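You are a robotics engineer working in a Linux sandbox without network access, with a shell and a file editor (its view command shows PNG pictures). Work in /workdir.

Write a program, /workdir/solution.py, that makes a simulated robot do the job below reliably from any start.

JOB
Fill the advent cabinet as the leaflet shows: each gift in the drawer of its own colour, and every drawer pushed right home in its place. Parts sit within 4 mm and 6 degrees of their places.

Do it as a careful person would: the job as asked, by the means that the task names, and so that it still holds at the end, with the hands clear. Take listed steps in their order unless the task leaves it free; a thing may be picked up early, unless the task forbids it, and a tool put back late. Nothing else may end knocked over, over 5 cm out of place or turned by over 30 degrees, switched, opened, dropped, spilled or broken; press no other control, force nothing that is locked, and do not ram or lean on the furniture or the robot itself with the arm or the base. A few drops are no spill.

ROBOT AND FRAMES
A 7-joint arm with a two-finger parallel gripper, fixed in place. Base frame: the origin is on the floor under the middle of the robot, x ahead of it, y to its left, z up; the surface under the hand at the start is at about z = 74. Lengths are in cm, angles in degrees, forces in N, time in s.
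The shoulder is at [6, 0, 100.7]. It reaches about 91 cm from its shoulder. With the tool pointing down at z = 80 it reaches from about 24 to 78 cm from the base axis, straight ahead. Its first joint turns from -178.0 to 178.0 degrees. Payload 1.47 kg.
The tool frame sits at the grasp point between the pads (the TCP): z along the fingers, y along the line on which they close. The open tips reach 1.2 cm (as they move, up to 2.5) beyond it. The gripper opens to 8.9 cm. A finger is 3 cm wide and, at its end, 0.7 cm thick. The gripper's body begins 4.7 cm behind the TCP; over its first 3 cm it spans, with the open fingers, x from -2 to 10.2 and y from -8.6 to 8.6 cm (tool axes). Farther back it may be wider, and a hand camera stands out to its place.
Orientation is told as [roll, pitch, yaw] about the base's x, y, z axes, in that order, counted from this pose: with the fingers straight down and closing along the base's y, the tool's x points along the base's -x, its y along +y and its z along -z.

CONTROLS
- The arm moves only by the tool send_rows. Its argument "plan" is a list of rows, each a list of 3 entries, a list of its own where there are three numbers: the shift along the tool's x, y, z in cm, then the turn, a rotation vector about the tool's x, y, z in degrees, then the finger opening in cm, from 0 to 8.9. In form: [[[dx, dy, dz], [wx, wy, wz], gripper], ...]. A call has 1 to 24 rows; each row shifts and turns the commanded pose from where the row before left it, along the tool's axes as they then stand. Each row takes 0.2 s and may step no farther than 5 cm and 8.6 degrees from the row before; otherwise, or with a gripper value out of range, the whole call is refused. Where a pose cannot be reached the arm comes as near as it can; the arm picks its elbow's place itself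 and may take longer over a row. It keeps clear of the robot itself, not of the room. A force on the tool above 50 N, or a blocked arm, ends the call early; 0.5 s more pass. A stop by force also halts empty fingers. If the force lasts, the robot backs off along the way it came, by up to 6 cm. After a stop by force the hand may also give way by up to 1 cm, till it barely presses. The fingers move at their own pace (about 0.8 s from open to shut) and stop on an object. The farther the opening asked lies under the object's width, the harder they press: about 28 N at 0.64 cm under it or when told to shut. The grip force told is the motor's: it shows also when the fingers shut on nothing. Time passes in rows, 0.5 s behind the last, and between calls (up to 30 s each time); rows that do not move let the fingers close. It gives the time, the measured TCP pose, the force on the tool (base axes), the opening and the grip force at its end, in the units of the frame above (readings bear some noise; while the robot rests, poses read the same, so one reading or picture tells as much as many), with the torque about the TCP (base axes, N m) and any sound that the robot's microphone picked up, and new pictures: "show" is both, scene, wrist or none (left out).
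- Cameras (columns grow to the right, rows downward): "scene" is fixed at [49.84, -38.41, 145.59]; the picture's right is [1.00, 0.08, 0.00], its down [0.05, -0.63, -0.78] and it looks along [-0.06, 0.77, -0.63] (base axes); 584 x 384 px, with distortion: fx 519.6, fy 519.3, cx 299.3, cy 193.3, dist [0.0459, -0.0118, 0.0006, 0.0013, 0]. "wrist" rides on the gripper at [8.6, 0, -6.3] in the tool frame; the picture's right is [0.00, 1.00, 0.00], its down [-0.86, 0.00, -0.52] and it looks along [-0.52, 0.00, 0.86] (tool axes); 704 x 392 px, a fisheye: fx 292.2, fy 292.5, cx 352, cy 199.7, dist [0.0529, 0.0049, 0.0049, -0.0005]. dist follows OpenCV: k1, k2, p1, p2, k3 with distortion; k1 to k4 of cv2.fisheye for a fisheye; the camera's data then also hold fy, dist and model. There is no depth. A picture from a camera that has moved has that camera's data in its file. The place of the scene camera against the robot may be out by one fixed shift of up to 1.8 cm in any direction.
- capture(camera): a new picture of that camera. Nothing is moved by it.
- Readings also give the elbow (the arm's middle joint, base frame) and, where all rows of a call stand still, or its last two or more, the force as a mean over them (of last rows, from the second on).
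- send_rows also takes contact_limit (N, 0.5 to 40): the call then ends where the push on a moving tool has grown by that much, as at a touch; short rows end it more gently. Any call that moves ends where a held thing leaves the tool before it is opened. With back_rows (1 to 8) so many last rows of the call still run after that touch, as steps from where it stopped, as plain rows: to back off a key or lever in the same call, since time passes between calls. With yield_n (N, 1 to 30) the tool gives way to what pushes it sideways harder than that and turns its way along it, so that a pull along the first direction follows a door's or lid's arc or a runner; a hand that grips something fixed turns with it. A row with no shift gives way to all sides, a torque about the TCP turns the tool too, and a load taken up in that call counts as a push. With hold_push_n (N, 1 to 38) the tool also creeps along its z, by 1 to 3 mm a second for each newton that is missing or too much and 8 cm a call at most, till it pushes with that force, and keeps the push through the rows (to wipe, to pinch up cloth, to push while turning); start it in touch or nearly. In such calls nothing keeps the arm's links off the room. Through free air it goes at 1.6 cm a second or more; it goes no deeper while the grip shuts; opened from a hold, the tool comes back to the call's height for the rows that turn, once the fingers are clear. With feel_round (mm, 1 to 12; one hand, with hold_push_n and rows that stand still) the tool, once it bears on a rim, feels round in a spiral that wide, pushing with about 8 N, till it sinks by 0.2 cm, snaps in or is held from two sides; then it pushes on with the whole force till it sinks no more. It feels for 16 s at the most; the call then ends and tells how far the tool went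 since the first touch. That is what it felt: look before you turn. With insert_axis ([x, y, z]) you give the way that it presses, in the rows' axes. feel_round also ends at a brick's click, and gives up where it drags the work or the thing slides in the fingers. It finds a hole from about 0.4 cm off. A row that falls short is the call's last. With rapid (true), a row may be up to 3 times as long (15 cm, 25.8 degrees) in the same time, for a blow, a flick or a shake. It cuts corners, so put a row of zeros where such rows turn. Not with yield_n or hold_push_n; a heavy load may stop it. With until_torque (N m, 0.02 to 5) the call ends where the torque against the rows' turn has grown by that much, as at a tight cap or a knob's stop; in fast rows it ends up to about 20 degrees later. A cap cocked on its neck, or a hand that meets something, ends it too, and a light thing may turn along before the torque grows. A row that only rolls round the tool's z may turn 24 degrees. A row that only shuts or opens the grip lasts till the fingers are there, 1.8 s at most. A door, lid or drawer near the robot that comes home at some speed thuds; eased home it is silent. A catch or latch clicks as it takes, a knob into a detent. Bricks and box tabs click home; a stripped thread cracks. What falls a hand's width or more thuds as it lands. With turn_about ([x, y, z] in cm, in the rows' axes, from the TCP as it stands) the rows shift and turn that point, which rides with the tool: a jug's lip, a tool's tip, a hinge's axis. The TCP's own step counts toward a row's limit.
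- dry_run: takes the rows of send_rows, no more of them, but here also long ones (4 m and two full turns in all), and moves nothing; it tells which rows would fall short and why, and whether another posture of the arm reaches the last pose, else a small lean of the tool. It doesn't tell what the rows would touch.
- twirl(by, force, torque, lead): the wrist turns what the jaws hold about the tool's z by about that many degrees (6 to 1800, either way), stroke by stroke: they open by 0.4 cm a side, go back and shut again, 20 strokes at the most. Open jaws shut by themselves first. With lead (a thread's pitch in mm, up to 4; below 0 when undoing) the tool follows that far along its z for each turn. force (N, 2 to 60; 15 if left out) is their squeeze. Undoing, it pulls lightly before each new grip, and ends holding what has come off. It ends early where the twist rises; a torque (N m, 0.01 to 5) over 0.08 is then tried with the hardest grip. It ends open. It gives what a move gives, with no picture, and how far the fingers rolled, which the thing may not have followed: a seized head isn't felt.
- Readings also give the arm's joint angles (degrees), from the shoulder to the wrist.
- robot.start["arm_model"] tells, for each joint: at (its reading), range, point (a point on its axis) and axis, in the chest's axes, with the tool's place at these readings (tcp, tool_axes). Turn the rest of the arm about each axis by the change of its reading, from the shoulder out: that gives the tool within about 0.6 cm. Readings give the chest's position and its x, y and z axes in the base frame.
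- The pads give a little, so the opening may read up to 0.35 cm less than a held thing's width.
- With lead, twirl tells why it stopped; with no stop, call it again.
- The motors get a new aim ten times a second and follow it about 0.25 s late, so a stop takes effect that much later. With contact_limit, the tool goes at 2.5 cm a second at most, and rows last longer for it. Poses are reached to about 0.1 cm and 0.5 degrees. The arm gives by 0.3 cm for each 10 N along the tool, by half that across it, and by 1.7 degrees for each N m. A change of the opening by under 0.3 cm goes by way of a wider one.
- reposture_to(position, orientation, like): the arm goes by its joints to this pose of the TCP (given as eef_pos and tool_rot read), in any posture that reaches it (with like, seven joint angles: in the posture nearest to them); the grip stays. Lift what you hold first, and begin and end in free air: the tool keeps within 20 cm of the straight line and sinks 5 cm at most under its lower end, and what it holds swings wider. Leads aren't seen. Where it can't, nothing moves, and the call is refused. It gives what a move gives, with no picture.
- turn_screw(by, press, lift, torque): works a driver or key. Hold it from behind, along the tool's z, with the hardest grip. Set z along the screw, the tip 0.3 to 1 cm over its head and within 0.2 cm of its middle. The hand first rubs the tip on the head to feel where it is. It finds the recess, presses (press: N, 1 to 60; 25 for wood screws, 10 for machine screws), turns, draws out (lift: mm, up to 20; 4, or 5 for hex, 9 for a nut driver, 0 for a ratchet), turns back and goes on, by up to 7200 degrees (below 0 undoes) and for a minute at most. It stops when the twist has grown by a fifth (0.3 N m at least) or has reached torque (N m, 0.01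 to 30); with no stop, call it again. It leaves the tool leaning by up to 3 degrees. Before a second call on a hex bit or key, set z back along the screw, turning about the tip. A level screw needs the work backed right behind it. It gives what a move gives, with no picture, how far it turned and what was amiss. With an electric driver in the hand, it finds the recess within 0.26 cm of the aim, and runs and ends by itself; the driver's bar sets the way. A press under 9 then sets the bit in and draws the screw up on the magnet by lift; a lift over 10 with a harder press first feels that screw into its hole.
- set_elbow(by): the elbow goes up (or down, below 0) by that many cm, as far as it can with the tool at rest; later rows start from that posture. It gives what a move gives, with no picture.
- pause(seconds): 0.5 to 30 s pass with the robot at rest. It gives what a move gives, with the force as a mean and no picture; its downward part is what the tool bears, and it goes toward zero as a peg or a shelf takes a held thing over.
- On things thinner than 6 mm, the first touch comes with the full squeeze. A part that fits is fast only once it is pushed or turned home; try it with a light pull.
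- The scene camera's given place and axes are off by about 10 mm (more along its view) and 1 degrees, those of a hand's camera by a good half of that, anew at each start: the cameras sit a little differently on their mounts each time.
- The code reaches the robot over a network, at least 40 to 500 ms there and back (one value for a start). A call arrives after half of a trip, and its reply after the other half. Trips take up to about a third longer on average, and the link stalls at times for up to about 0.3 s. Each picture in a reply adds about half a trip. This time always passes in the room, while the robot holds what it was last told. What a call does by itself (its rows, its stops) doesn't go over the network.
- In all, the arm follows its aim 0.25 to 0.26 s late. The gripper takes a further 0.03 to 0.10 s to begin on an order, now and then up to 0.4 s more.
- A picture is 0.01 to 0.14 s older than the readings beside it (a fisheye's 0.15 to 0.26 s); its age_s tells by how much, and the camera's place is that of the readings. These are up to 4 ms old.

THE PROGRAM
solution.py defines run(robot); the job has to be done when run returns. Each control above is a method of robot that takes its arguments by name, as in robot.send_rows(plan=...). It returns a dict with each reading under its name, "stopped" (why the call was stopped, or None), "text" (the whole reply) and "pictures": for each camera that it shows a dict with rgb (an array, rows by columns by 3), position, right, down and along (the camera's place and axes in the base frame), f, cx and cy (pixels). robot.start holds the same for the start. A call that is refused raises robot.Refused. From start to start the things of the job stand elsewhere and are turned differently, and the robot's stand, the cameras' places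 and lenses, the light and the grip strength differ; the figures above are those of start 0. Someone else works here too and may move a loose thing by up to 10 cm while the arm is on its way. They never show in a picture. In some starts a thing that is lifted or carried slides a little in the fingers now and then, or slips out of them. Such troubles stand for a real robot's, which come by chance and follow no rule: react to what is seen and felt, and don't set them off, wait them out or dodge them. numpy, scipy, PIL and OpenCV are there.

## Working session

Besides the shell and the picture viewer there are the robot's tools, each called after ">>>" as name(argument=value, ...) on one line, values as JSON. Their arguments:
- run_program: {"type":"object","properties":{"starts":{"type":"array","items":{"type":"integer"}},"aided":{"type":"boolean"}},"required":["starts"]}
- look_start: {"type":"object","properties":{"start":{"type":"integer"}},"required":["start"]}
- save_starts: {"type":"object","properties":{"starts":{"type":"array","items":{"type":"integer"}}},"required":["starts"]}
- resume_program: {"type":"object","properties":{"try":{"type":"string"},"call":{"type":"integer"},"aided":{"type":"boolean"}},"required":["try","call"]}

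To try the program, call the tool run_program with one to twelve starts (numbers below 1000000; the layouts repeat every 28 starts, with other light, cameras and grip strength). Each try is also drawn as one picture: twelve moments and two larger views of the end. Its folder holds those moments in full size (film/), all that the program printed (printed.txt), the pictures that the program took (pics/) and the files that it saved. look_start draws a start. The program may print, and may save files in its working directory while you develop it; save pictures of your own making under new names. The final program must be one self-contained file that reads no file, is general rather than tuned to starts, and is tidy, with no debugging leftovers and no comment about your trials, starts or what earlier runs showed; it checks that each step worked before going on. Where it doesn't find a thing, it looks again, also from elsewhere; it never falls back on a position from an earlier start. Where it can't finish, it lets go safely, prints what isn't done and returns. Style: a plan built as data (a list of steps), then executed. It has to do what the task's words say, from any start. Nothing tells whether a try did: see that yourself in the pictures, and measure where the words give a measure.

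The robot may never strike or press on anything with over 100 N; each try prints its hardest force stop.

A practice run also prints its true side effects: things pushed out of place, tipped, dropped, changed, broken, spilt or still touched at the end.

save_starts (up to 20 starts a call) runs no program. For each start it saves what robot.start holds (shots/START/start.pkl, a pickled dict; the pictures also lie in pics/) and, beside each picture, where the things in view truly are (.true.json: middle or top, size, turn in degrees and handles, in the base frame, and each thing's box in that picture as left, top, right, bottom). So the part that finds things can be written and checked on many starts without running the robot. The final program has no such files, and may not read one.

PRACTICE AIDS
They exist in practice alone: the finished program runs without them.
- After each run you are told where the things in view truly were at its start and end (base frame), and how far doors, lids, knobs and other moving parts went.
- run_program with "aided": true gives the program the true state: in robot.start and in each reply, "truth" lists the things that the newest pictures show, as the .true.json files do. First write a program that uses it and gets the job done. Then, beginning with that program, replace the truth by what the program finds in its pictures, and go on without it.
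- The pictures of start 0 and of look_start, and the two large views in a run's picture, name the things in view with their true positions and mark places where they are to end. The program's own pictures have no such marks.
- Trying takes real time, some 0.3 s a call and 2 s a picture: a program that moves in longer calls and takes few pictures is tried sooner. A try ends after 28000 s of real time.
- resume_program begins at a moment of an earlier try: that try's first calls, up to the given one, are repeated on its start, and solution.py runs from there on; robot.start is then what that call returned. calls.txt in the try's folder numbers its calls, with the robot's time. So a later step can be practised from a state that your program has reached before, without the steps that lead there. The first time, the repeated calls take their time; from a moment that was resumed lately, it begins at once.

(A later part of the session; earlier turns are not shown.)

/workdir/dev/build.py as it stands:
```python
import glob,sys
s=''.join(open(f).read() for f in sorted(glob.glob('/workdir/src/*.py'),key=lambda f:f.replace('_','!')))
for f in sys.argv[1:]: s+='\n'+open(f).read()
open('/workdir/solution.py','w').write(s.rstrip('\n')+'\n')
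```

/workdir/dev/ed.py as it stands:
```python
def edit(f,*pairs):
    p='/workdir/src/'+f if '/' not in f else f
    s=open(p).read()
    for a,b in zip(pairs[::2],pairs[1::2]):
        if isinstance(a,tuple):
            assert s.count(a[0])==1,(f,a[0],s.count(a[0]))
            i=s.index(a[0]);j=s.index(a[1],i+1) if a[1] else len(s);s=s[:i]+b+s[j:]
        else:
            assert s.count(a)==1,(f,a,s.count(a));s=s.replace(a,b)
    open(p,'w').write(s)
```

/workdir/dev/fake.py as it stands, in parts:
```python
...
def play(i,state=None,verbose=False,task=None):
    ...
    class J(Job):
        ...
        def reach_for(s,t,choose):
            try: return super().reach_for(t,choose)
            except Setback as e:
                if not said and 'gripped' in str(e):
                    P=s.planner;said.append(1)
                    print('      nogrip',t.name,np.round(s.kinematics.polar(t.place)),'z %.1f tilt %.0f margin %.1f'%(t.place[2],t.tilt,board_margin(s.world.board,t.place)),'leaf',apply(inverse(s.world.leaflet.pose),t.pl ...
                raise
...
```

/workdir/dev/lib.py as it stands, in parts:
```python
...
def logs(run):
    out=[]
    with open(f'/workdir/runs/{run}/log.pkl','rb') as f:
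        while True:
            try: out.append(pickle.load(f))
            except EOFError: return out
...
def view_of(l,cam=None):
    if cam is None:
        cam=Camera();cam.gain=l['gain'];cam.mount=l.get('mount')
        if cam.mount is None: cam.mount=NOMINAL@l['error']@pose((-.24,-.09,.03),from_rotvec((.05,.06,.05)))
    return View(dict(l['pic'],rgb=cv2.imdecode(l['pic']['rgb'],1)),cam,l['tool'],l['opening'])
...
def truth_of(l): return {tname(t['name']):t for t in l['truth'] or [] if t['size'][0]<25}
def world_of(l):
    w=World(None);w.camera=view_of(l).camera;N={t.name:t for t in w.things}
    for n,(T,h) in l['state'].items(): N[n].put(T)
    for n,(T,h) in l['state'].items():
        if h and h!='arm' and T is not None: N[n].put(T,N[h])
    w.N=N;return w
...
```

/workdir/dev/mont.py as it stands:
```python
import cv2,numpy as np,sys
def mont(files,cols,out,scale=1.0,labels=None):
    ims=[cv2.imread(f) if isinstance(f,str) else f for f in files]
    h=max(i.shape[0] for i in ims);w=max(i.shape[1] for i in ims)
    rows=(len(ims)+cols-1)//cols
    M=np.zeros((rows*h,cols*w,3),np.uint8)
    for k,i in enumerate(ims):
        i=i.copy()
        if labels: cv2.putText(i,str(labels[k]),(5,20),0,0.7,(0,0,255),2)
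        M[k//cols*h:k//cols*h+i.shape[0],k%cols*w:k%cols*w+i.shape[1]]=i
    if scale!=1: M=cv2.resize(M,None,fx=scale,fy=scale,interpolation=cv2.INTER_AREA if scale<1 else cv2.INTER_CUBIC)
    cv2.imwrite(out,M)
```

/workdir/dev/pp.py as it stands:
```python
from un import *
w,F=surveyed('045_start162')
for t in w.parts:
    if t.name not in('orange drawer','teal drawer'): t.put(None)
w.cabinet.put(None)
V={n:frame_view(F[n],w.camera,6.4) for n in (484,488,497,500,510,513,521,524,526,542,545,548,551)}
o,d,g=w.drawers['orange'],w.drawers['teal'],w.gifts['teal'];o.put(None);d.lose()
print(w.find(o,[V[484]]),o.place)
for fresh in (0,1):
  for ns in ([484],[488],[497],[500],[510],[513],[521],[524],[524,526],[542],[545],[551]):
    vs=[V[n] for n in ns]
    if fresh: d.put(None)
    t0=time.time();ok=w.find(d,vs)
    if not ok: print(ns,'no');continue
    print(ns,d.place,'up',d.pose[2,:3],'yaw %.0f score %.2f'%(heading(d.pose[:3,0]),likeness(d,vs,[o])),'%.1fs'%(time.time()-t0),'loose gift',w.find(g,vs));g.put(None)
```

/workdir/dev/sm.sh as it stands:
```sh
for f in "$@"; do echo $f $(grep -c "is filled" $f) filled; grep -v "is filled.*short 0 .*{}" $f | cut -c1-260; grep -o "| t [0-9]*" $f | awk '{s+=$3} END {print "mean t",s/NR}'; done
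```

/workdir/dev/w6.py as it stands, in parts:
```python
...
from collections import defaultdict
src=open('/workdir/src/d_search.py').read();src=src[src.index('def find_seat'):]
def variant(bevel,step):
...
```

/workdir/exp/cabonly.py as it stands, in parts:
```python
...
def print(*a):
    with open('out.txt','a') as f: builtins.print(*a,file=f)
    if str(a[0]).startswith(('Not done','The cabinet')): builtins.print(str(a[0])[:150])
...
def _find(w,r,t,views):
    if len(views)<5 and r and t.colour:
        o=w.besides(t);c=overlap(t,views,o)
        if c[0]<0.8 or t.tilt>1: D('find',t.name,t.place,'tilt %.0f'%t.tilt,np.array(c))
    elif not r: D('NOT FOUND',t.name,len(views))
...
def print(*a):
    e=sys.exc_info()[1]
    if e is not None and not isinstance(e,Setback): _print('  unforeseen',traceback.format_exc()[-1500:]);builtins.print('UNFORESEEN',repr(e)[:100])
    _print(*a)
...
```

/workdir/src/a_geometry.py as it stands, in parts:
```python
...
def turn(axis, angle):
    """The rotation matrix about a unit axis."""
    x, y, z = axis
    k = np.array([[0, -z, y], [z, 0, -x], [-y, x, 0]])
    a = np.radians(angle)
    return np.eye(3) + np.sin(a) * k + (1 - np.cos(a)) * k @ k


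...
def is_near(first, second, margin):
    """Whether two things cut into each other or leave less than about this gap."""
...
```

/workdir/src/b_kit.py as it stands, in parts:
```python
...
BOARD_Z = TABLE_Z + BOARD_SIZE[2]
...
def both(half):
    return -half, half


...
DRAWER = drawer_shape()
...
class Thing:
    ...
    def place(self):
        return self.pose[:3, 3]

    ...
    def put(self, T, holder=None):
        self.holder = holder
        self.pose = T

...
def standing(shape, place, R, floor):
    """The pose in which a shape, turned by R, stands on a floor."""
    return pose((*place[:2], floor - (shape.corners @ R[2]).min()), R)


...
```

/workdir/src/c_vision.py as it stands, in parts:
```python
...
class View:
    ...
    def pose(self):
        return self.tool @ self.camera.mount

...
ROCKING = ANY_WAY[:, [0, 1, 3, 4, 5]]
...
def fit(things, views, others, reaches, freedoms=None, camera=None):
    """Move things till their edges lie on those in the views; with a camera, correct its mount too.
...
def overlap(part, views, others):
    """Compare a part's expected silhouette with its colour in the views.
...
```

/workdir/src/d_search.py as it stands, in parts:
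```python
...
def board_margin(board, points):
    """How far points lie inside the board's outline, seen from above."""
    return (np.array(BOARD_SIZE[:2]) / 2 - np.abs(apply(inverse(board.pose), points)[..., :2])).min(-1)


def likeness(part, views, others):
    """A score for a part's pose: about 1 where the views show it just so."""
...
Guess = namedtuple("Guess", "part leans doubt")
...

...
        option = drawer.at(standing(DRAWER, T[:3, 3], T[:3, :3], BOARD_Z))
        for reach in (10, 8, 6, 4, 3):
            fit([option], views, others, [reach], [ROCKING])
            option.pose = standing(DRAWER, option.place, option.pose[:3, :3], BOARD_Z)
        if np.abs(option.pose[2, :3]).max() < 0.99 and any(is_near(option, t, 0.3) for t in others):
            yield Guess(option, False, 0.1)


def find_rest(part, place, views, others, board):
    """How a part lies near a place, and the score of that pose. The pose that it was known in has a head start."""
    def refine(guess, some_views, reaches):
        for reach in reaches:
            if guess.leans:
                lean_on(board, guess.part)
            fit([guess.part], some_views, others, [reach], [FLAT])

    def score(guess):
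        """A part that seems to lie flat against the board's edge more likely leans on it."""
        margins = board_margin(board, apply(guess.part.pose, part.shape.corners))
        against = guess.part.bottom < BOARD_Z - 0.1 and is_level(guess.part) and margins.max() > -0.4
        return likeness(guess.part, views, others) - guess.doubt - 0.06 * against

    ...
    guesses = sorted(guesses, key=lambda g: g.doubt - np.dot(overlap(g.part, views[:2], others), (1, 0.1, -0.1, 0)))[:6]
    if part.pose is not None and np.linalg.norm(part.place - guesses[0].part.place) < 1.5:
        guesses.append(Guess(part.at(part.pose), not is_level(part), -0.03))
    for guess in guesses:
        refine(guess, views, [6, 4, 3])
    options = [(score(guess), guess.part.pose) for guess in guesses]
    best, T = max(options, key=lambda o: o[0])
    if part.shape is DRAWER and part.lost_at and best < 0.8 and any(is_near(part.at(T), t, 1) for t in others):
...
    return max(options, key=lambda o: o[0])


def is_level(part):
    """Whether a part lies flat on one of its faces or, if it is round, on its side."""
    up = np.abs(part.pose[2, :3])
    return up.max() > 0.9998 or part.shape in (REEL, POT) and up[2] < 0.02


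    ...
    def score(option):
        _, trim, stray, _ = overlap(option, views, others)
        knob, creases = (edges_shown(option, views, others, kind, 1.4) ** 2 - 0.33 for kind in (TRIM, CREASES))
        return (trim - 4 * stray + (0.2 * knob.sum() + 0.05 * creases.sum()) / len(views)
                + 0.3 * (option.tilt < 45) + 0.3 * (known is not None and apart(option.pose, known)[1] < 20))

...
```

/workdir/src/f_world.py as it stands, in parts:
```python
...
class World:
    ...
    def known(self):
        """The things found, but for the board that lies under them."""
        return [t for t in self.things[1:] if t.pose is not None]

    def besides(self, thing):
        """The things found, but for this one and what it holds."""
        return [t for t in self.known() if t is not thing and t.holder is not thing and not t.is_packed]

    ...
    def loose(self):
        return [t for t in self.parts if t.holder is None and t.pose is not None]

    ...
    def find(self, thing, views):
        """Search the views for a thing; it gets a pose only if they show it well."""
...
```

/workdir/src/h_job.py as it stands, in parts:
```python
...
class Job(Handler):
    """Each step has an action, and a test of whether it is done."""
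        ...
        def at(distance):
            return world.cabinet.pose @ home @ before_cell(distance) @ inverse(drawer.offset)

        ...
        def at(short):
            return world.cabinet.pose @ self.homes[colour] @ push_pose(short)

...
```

```bash
cd /workdir/dev && python - <<'E'
from ed import edit
edit('d_search.py',('def propped(drawer, poses, views, others):','def find_rest('),'''def propped(drawer, flat, views, others):
    """The ways in which a dropped drawer may lie with one end on a neighbour: near a flat pose, or as it was known."""
    poses = [pose(flat[:3, 3], turn(axis, tilt) @ turn(Z, yaw) @ flat[:3, :3])
             for axis in flat[:3, :3].T if abs(axis[2]) < 0.7 for tilt in both(25) for yaw in (0, 180)]
    for T in poses if drawer.pose is None else [drawer.pose, *poses]:
        option = drawer.at(standing(DRAWER, T[:3, 3], T[:3, :3], BOARD_Z))
        for reach in (10, 8, 6, 4, 3):
            fit([option], views, others, [reach], [ROCKING])
            option.pose = standing(DRAWER, option.place, option.pose[:3, :3], BOARD_Z)
        if np.abs(option.pose[2, :3]).max() < 0.99 and any(is_near(option, t, 0.3) for t in others):
            yield Guess(option, False, 0.1)


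''',('''        poses = [pose(T[:3, 3], turn(axis, 25)''','''    return max(options, key=lambda o: o[0])'''),
'''        options += [(score(guess), guess.part.pose) for guess in propped(part, T, views[:2], others)]
''')
E
OMP_NUM_THREADS=1 timeout 400 python -u pp.py; sed -n '/^def propped/,/^def is_level/p' ../src/d_search.py
```

```text
True [12.15 50.07 76.7 ]
[484] [17.89 54.77 76.7 ] up [0. 0. 1.] yaw -59 score 0.71 0.2s loose gift False
[488] [17.28 54.48 76.7 ] up [0. 0. 1.] yaw 32 score 0.50 0.2s loose gift False
[497] [17.93 54.84 76.7 ] up [0. 0. 1.] yaw -59 score 0.72 0.4s loose gift False
[500] [17.69 54.66 77.72] up [-0.   -0.42  0.91] yaw -58 score 0.84 0.6s loose gift False
[510] [17.48 54.78 77.67] up [ 0.01 -0.39  0.92] yaw -56 score 0.89 0.3s loose gift False
[513] [17.49 54.83 77.73] up [ 0.   -0.43  0.9 ] yaw -56 score 0.81 0.6s loose gift False
[521] [17.44 54.9  77.66] up [-0.   -0.39  0.92] yaw -56 score 0.90 0.3s loose gift False
[524] [17.39 54.89 77.67] up [-0.01 -0.39  0.92] yaw -56 score 0.91 0.3s loose gift False
[524, 526] [17.37 54.85 77.66] up [ 0.01 -0.39  0.92] yaw -55 score 0.91 0.6s loose gift False
[542] [21.42 57.79 76.7 ] up [0. 0. 1.] yaw -56 score 0.89 0.3s loose gift False
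[545] [21.38 57.74 76.7 ] up [0. 0. 1.] yaw -56 score 0.93 0.2s loose gift False
[551] [21.38 57.76 76.7 ] up [0. 0. 1.] yaw -56 score 0.84 0.3s loose gift False
[484] [17.89 54.77 76.7 ] up [0. 0. 1.] yaw -59 score 0.71 0.2s loose gift False
[488] no
[497] [17.95 54.8  76.7 ] up [0. 0. 1.] yaw -58 score 0.71 0.2s loose gift False
[500] [16.47 53.96 76.7 ] up [0. 0. 1.] yaw -147 score 0.59 0.3s loose gift False
[510] [17.75 54.98 76.7 ] up [0. 0. 1.] yaw -56 score 0.72 0.2s loose gift False
[513] [15.79 53.81 76.7 ] up [-0.  0. -1.] yaw -149 score 0.52 0.3s loose gift False
[521] [17.72 55.08 76.7 ] up [0. 0. 1.] yaw -56 score 0.71 0.2s loose gift False
[524] [17.62 54.89 76.7 ] up [0. 0. 1.] yaw -52 score 0.69 0.2s loose gift False
[524, 526] [17.64 54.91 76.7 ] up [ 0.  0. -1.] yaw 127 score 0.70 0.4s loose gift False
[542] [21.42 57.79 76.7 ] up [0. 0. 1.] yaw -56 score 0.89 0.1s loose gift False
[545] [21.35 57.72 76.7 ] up [0. 0. 1.] yaw -56 score 0.92 0.2s loose gift False
[551] [21.36 57.75 76.7 ] up [0. 0. 1.] yaw -56 score 0.84 0.2s loose gift False
def propped(drawer, flat, views, others):
    """The ways in which a dropped drawer may lie with one end on a neighbour: near a flat pose, or as it was known."""
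    poses = [pose(flat[:3, 3], turn(axis, tilt) @ turn(Z, yaw) @ flat[:3, :3])
             for axis in flat[:3, :3].T if abs(axis[2]) < 0.7 for tilt in both(25) for yaw in (0, 180)]
    for T in poses if drawer.pose is None else [drawer.pose, *poses]:
        option = drawer.at(standing(DRAWER, T[:3, 3], T[:3, :3], BOARD_Z))
        for reach in (10, 8, 6, 4, 3):
            fit([option], views, others, [reach], [ROCKING])
            option.pose = standing(DRAWER, option.place, option.pose[:3, :3], BOARD_Z)
        if np.abs(option.pose[2, :3]).max() < 0.99 and any(is_near(option, t, 0.3) for t in others):
            yield Guess(option, False, 0.1)


def find_rest(part, place, views, others, board):
    """How a part lies near a place, and the score of that pose. The pose that it was known in has a head start."""
    def refine(guess, some_views, reaches):
        for reach in reaches:
            if guess.leans:
                lean_on(board, guess.part)
            fit([guess.part], some_views, others, [reach], [FLAT])

    def score(guess):
        """A part that seems to lie flat against the board's edge more likely leans on it."""
        margins = board_margin(board, apply(guess.part.pose, part.shape.corners))
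        against = guess.part.bottom < BOARD_Z - 0.1 and is_level(guess.part) and margins.max() > -0.4
        return likeness(guess.part, views, others) - guess.doubt - 0.06 * against

    guesses = []
    for up in (Z, -Z) if part.shape in (POT, CUBE) else (Z,):
        first = part.at(standing(part.shape, place, align(up, Z), BOARD_Z - 0.2))
        centre_on_colour(first, views[:2], others)
        guesses += [g for g in ways_to_lie(part, first.place, board) if g.part.is_base_up == first.is_base_up]
    for guess in guesses:
        refine(guess, views[:2], [max(5, round(0.6 * views[0].focal[0] / np.linalg.norm(first.place - views[0].eye))), 5])
    guesses = sorted(guesses, key=lambda g: g.doubt - np.dot(overlap(g.part, views[:2], others), (1, 0.1, -0.1, 0)))[:6]
    if part.pose is not None and np.linalg.norm(part.place - guesses[0].part.place) < 1.5:
        guesses.append(Guess(part.at(part.pose), not is_level(part), -0.03))
    for guess in guesses:
        refine(guess, views, [6, 4, 3])
    options = [(score(guess), guess.part.pose) for guess in guesses]
    best, T = max(options, key=lambda o: o[0])
    if part.shape is DRAWER and part.lost_at and best < 0.8 and any(is_near(part.at(T), t, 1) for t in others):
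        options += [(score(guess), guess.part.pose) for guess in propped(part, T, views[:2], others)]
    return max(options, key=lambda o: o[0])


def is_level(part):
```

```bash
cd /workdir/dev && grep -n "KNOB_LENGTH =\|KNOB_LENGTH," ../src/b_kit.py | head -2; python - <<'E'
from ed import edit
edit('d_search.py','any(is_near(part.at(T), t, 1) for t in others)','any(is_near(part.at(T), t, 3) for t in others)')
E
OMP_NUM_THREADS=1 timeout 400 python -u pp.py
```

```text
10:KNOB_LENGTH, KNOB_DIAMETER, KNOB_Z = 1.8, 1.3, -0.7
True [12.15 50.07 76.7 ]
[484] [17.76 54.54 77.7 ] up [-0.   -0.41  0.91] yaw -58 score 0.91 0.3s loose gift False
[488] [17.72 54.52 77.66] up [-0.   -0.39  0.92] yaw -58 score 0.75 0.6s loose gift False
[497] [17.69 54.64 77.65] up [-0.01 -0.38  0.92] yaw -58 score 0.88 0.6s loose gift False
[500] [17.7  54.66 77.71] up [-0.   -0.42  0.91] yaw -58 score 0.84 0.6s loose gift False
[510] [17.48 54.78 77.67] up [ 0.   -0.39  0.92] yaw -56 score 0.89 0.3s loose gift False
[513] [17.49 54.82 77.73] up [ 0.   -0.43  0.9 ] yaw -56 score 0.81 0.6s loose gift False
[521] [17.44 54.9  77.66] up [-0.   -0.39  0.92] yaw -56 score 0.91 0.3s loose gift False
[524] [17.39 54.89 77.67] up [-0.01 -0.39  0.92] yaw -56 score 0.91 0.3s loose gift False
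[524, 526] [17.37 54.85 77.67] up [ 0.01 -0.39  0.92] yaw -55 score 0.91 0.6s loose gift False
[542] [21.42 57.79 76.7 ] up [0. 0. 1.] yaw -56 score 0.89 0.3s loose gift False
[545] [21.38 57.74 76.7 ] up [0. 0. 1.] yaw -56 score 0.93 0.2s loose gift False
[551] [21.38 57.76 76.7 ] up [0. 0. 1.] yaw -56 score 0.84 0.3s loose gift False
[484] [17.76 54.54 77.7 ] up [-0.   -0.41  0.91] yaw -58 score 0.91 0.3s loose gift False
[488] no
[497] [17.69 54.64 77.65] up [-0.   -0.38  0.92] yaw -58 score 0.88 0.3s loose gift False
[500] [16.47 53.96 76.7 ] up [0. 0. 1.] yaw -147 score 0.59 0.3s loose gift False
[510] [17.48 54.78 77.67] up [ 0.   -0.4   0.92] yaw -56 score 0.89 0.3s loose gift False
[513] [15.79 53.81 76.7 ] up [-0.  0. -1.] yaw -149 score 0.52 0.3s loose gift False
[521] [17.44 54.9  77.66] up [-0.   -0.39  0.92] yaw -56 score 0.91 0.3s loose gift False
[524] [17.39 54.89 77.67] up [-0.01 -0.39  0.92] yaw -56 score 0.91 0.3s loose gift False
[524, 526] [17.35 54.87 77.66] up [-0.01 -0.38  0.92] yaw -56 score 0.92 0.5s loose gift False
[542] [21.42 57.79 76.7 ] up [0. 0. 1.] yaw -56 score 0.89 0.1s loose gift False
[545] [21.35 57.72 76.7 ] up [0. 0. 1.] yaw -56 score 0.92 0.1s loose gift False
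[551] [21.36 57.75 76.7 ] up [0. 0. 1.] yaw -56 score 0.84 0.1s loose gift False
```

```bash
cd /workdir/dev && cat > pq.py <<'E'
from lib import *
import lib
n=trig=hit=0;op=lib.propped
def spy(*a):
    global trig;trig+=1;return op(*a)
lib.propped=spy
t0=time.time()
for run in sorted(glob.glob(f'/workdir/runs/{sys.argv[1]}_*')):
    run=run.split('/')[-1]
    for k,l in enumerate(logs(run)):
        if k%2 or 'pic' not in l or l['state']['board'][0] is None: continue
        w=world_of(l);v=view_of(l,w.camera)
        for d in w.loose():
            if d.shape is not DRAWER or np.linalg.norm(d.place-v.eye)>42: continue
            o=w.besides(d)
            if not any(is_near(d,t,3) for t in o) or overlap(d,[v],o).seen<.7 or likeness(d,[v],o)>.8: continue
            old=d.pose;d.lost_at=[old[:3,3]+50];n+=1
            if w.find(d,[v]) and not is_level(d) and d.bottom>BOARD_Z-.05:
                hit+=1;t=truth_of(l).get(d.name);print(run,k,d.name,d.place,'tilt %.0f'%d.tilt,'like %.2f'%likeness(d,[v],o),'old',old[:3,3],'true',t and t['centre'],'dist %.0f'%np.linalg.norm(d.place-v.eye),'margin %.1f'%board_margin(w.board,d.place))
            d.put(old)
    if time.time()-t0>230: print('stopped after',run);break
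print(n,'searches',trig,'triggered',hit,'propped')
E
export OMP_NUM_THREADS=1; (timeout 400 python -u pq.py 040 > /tmp/f1.txt 2>&1 & timeout 400 python -u pq.py 041 > /tmp/f2.txt 2>&1; wait); tail -n 20 /tmp/f1.txt /tmp/f2.txt | cut -c1-220
```

```text
==> /tmp/f1.txt <==
50 searches 21 triggered 0 propped

==> /tmp/f2.txt <==
57 searches 23 triggered 0 propped
```

```bash
cd /workdir && cat > exp/resume162.py <<'E'


_make_plan = make_plan
def make_plan():
    return [s for s in _make_plan() if not s.arguments and s.action is not Job.check or s.arguments == ('teal',)]
_init = Job.__init__
def _new_init(self, robot):
    _init(self, robot)
    w = self.world
    for c in ('red', 'green', 'yellow', 'blue', 'pink'):
        for t in (w.drawers[c], w.gifts[c]):
            w.parts.remove(t); w.things.remove(t)
    w.drawers['teal'].lost_at.append(self.arm.pose[:3, 3].copy())
    self.given_up.add(w.gifts['teal'])
Job.__init__ = _new_init
_pick = Job.pick
def _new_pick(self, thing, grip):
    print('   pick', thing.name, thing.place.round(1), 'tilt %.0f' % thing.tilt, grip.width)
    _pick(self, thing, grip)
Job.pick = _new_pick
E
python dev/build.py exp/resume162.py
```

```text
(no output)
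```

>>> resume_program(try="045_start162", call=484)

```text
start 162: the program ran to its end; ended at 1063 s after 55 calls; force stops 0; side effects: none; picture: runs/046_start162/film.png
truly, at the start (base frame, cm): advent cabinet middle [47.9, 48.8, 83.1], turned 76.0 degrees; red drawer middle [23.1, 51.8, 76.7], turned 130.0 degrees; red ribbon reel middle [30.8, 39.2, 75.8], turned -26.0 degrees; green drawer middle [40.0, 18.1, 76.7], turned -45.0 degrees; green ink cube middle [14.6, 45.3, 75.8], turned 179.0 degrees; yellow drawer middle [54.6, 16.7, 76.7], turned -88.0 degrees; yellow glitter pot middle [41.1, 27.8, 75.9], turned 178.0 degrees; blue drawer middle [9.1, 49.0, 76.7], turned -45.0 degrees; blue tiny parcel middle [5.2, 54.3, 74.9], turned 16.0 degrees; pink drawer middle [42.3, 7.6, 76.7], turned 111.0 degrees; pink ink cube middle [57.4, 7.8, 74.9], turned 91.0 degrees; teal drawer middle [13.1, 61.9, 76.4], turned -171.0 degrees; teal glitter pot middle [8.3, 36.1, 75.2], turned -45.0 degrees; orange drawer middle [21.8, 38.1, 76.7], turned -105.0 degrees; orange tiny parcel middle [31.7, 14.8, 74.9], turned 135.0 degrees; purple drawer middle [52.0, 31.8, 76.7], turned 46.0 degrees
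truly, at the end (base frame, cm): advent cabinet middle [41.1, 43.6, 83.5], turned -45.0 degrees; red drawer middle [34.2, 48.1, 84.5], turned -45.0 degrees; green drawer middle [37.9, 44.3, 84.5], turned -45.0 degrees; yellow drawer middle [41.7, 40.5, 84.5], turned -45.0 degrees; blue drawer middle [45.5, 36.7, 84.5], turned -45.0 degrees; pink drawer middle [34.2, 48.0, 80.3], turned -45.0 degrees; teal drawer middle [37.9, 44.3, 80.3], turned -45.0 degrees; orange drawer middle [11.6, 49.6, 76.7], turned -48.0 degrees; orange tiny parcel middle [31.7, 14.8, 74.9], turned 135.0 degrees; purple drawer middle [57.7, 25.3, 76.7], turned -104.0 degrees; purple ribbon reel middle [32.3, 21.6, 75.8], turned -177.0 degrees; black project board middle [33.6, 36.4, 74.4], turned -45.0 degrees
find the things
stand the cabinet on the board
put the teal gift into its drawer
centre the teal gift
slide the teal drawer into its cell
   pick teal drawer [21.5 57.9 76.7] tilt 0 4.8
push the teal drawer home
The cabinet is filled.
```

```bash
cd /workdir/runs/045_start162 && cat pics/484_wrist.json | tr -d ' \n' | cut -c1-500; echo; wc -l calls.txt; tail -n 2 calls.txt; ls pics | sort -n | tail -n 2; grep -v "send_rows$\|set_elbow$" calls.txt | head -30; ls ../046_start162/pics | sort -n | head -4
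```

```text
{"position":[17.47,49.37,108.37],"right":[0.9744,-0.2249,-0.0015],"down":[-0.2234,-0.9686,0.1093],"along":[-0.026,-0.1061,-0.994],"f":292.2,"cx":352.0,"cy":199.7,"fy":292.5,"dist":[0.0529,0.0049,0.0049,-0.0005],"model":"fisheye","age_s":0.225}

729 calls.txt
728 1424.7 s send_rows
729 1425.4 s send_rows
790_wrist.json
790_wrist.png
15 33.4 s reposture_to
100 211.3 s reposture_to
167 338.8 s reposture_to
239 478.3 s reposture_to
257 512.3 s reposture_to
261 516.5 s reposture_to
284 561.6 s reposture_to
322 634.1 s reposture_to
337 663.9 s reposture_to
360 707.2 s reposture_to
375 737.7 s reposture_to
515 1014.0 s reposture_to
564 1105.4 s reposture_to
618 1218.8 s reposture_to
639 1266.2 s reposture_to
543_wrist.json
543_wrist.png
545_wrist.json
545_wrist.png
```

>>> resume_program(try="045_start162", call=429)

```text
start 162: the program ran to its end; ended at 967 s after 63 calls; force stops 0; side effects: none; picture: runs/047_start162/film.png
truly, at the start (base frame, cm): advent cabinet middle [47.9, 48.8, 83.1], turned 76.0 degrees; red drawer middle [23.1, 51.8, 76.7], turned 130.0 degrees; red ribbon reel middle [30.8, 39.2, 75.8], turned -26.0 degrees; green drawer middle [40.0, 18.1, 76.7], turned -45.0 degrees; green ink cube middle [14.6, 45.3, 75.8], turned 179.0 degrees; yellow drawer middle [54.6, 16.7, 76.7], turned -88.0 degrees; yellow glitter pot middle [41.1, 27.8, 75.9], turned 178.0 degrees; blue drawer middle [9.1, 49.0, 76.7], turned -45.0 degrees; blue tiny parcel middle [5.2, 54.3, 74.9], turned 16.0 degrees; pink drawer middle [42.3, 7.6, 76.7], turned 111.0 degrees; pink ink cube middle [57.4, 7.8, 74.9], turned 91.0 degrees; teal drawer middle [13.1, 61.9, 76.4], turned -171.0 degrees; teal glitter pot middle [8.3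, 36.1, 75.2], turned -45.0 degrees; orange drawer middle [21.8, 38.1, 76.7], turned -105.0 degrees; orange tiny parcel middle [31.7, 14.8, 74.9], turned 135.0 degrees; purple drawer middle [52.0, 31.8, 76.7], turned 46.0 degrees
truly, at the end (base frame, cm): advent cabinet middle [41.1, 43.6, 83.5], turned -45.0 degrees; red drawer middle [34.2, 48.1, 84.5], turned -45.0 degrees; green drawer middle [37.9, 44.3, 84.5], turned -45.0 degrees; yellow drawer middle [41.7, 40.5, 84.5], turned -45.0 degrees; blue drawer middle [45.5, 36.7, 84.5], turned -45.0 degrees; pink drawer middle [34.2, 48.0, 80.3], turned -45.0 degrees; teal drawer middle [38.0, 44.3, 80.3], turned -45.0 degrees; orange drawer middle [11.6, 49.6, 76.7], turned -48.0 degrees; orange tiny parcel middle [31.7, 14.8, 74.9], turned 135.0 degrees; purple drawer middle [57.7, 25.3, 76.7], turned -104.0 degrees; purple ribbon reel middle [32.3, 21.6, 75.8], turned -177.0 degrees; black project board middle [33.6, 36.4, 74.4], turned -45.0 degrees
find the things
stand the cabinet on the board
put the teal gift into its drawer
   pick teal drawer [18.  54.7 77.7] tilt 23 4.8
centre the teal gift
slide the teal drawer into its cell
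   pick teal drawer [20.9 56.9 76.7] tilt 0 4.8
push the teal drawer home
The cabinet is filled.
```

```bash
cd /workdir && python dev/build.py && python dev/unused.py && sed -n 1,30p solution.py && grep -n -i "truth\|open(\|pickle\|debug\|trial\|earlier run\|imwrite\|_new_pick" solution.py; grep -n "print(" solution.py; tail -n 36 solution.py; cd dev; export OMP_NUM_THREADS=1; (timeout 150 python -u fake.py '[1,5]' > /tmp/f1.txt 2>&1 & timeout 150 python -u fake.py '[3,9]' > /tmp/f2.txt 2>&1; wait) ; bash sm.sh /tmp/f1.txt /tmp/f2.txt
```

```text
def run
2432
"""Fill the advent cabinet: each gift into the drawer of its colour, each drawer home in its cell.

Lengths are in cm and angles in degrees. Poses are 4 x 4 matrices in the base frame.
"""
import itertools
from collections import Counter, namedtuple
from functools import lru_cache

import cv2
import numpy as np
from scipy.linalg import block_diag
from scipy.spatial import ConvexHull
from scipy.spatial.transform import Rotation

# ---------------------------------------------------------------- poses

X, Y, Z = np.eye(3)
inverse = np.linalg.inv


def unit(v):
    return v / (np.linalg.norm(v, axis=-1, keepdims=True) + 1e-12)


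def turn(axis, angle):
    """The rotation matrix about a unit axis."""
    x, y, z = axis
    k = np.array([[0, -z, y], [z, 0, -x], [-y, x, 0]])
    a = np.radians(angle)
    return np.eye(3) + np.sin(a) * k + (1 - np.cos(a)) * k @ k
2423:                print(step.text)
2427:            print(f"  {trouble}")
2431:    print("Not done: " + "; ".join(undone) if undone else "The cabinet is filled.")
        push = Step(f"push the {colour} drawer home", Job.push_home, Job.is_home, (colour,), (cabinet, slide))
        plan += [pack, centre, slide, push]
    return plan + [Step("check the cabinet", Job.check, Job.is_checked, (), (cabinet,))]


def run(robot):
    job, plan, tries = Job(robot), make_plan(), Counter()

    def is_done(step):
        return step.test(job, *step.arguments)

    def open_steps():
        """Each time the first step that is open; one that a later mishap has undone comes up again."""
        for allowed in TRIES:
            while due := [s for s in plan if tries[s] < allowed and all(map(is_done, s.needs)) and not is_done(s)]:
                yield due[0]

    upset = False
    for step in open_steps():
        if tries[step] and tries[step] % FRESH_START == 0:
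            job.planner.failures.clear()
        tries[step] += 1
        try:
            if upset:
                job.regroup()
                upset = False
            if not is_done(step):
                print(step.text)
                step.action(job, *step.arguments)
        except Exception as trouble:
            # A setback, a refused call or anything unforeseen: the hand is freed and the table looked over again.
            print(f"  {trouble}")
            upset = True
    job.withdraw()
    undone = [step.text for step in plan if not is_done(step)]
    print("Not done: " + "; ".join(undone) if undone else "The cabinet is filled.")
/tmp/f1.txt 2 filled
mean t 870
/tmp/f2.txt 2 filled
mean t 895
```

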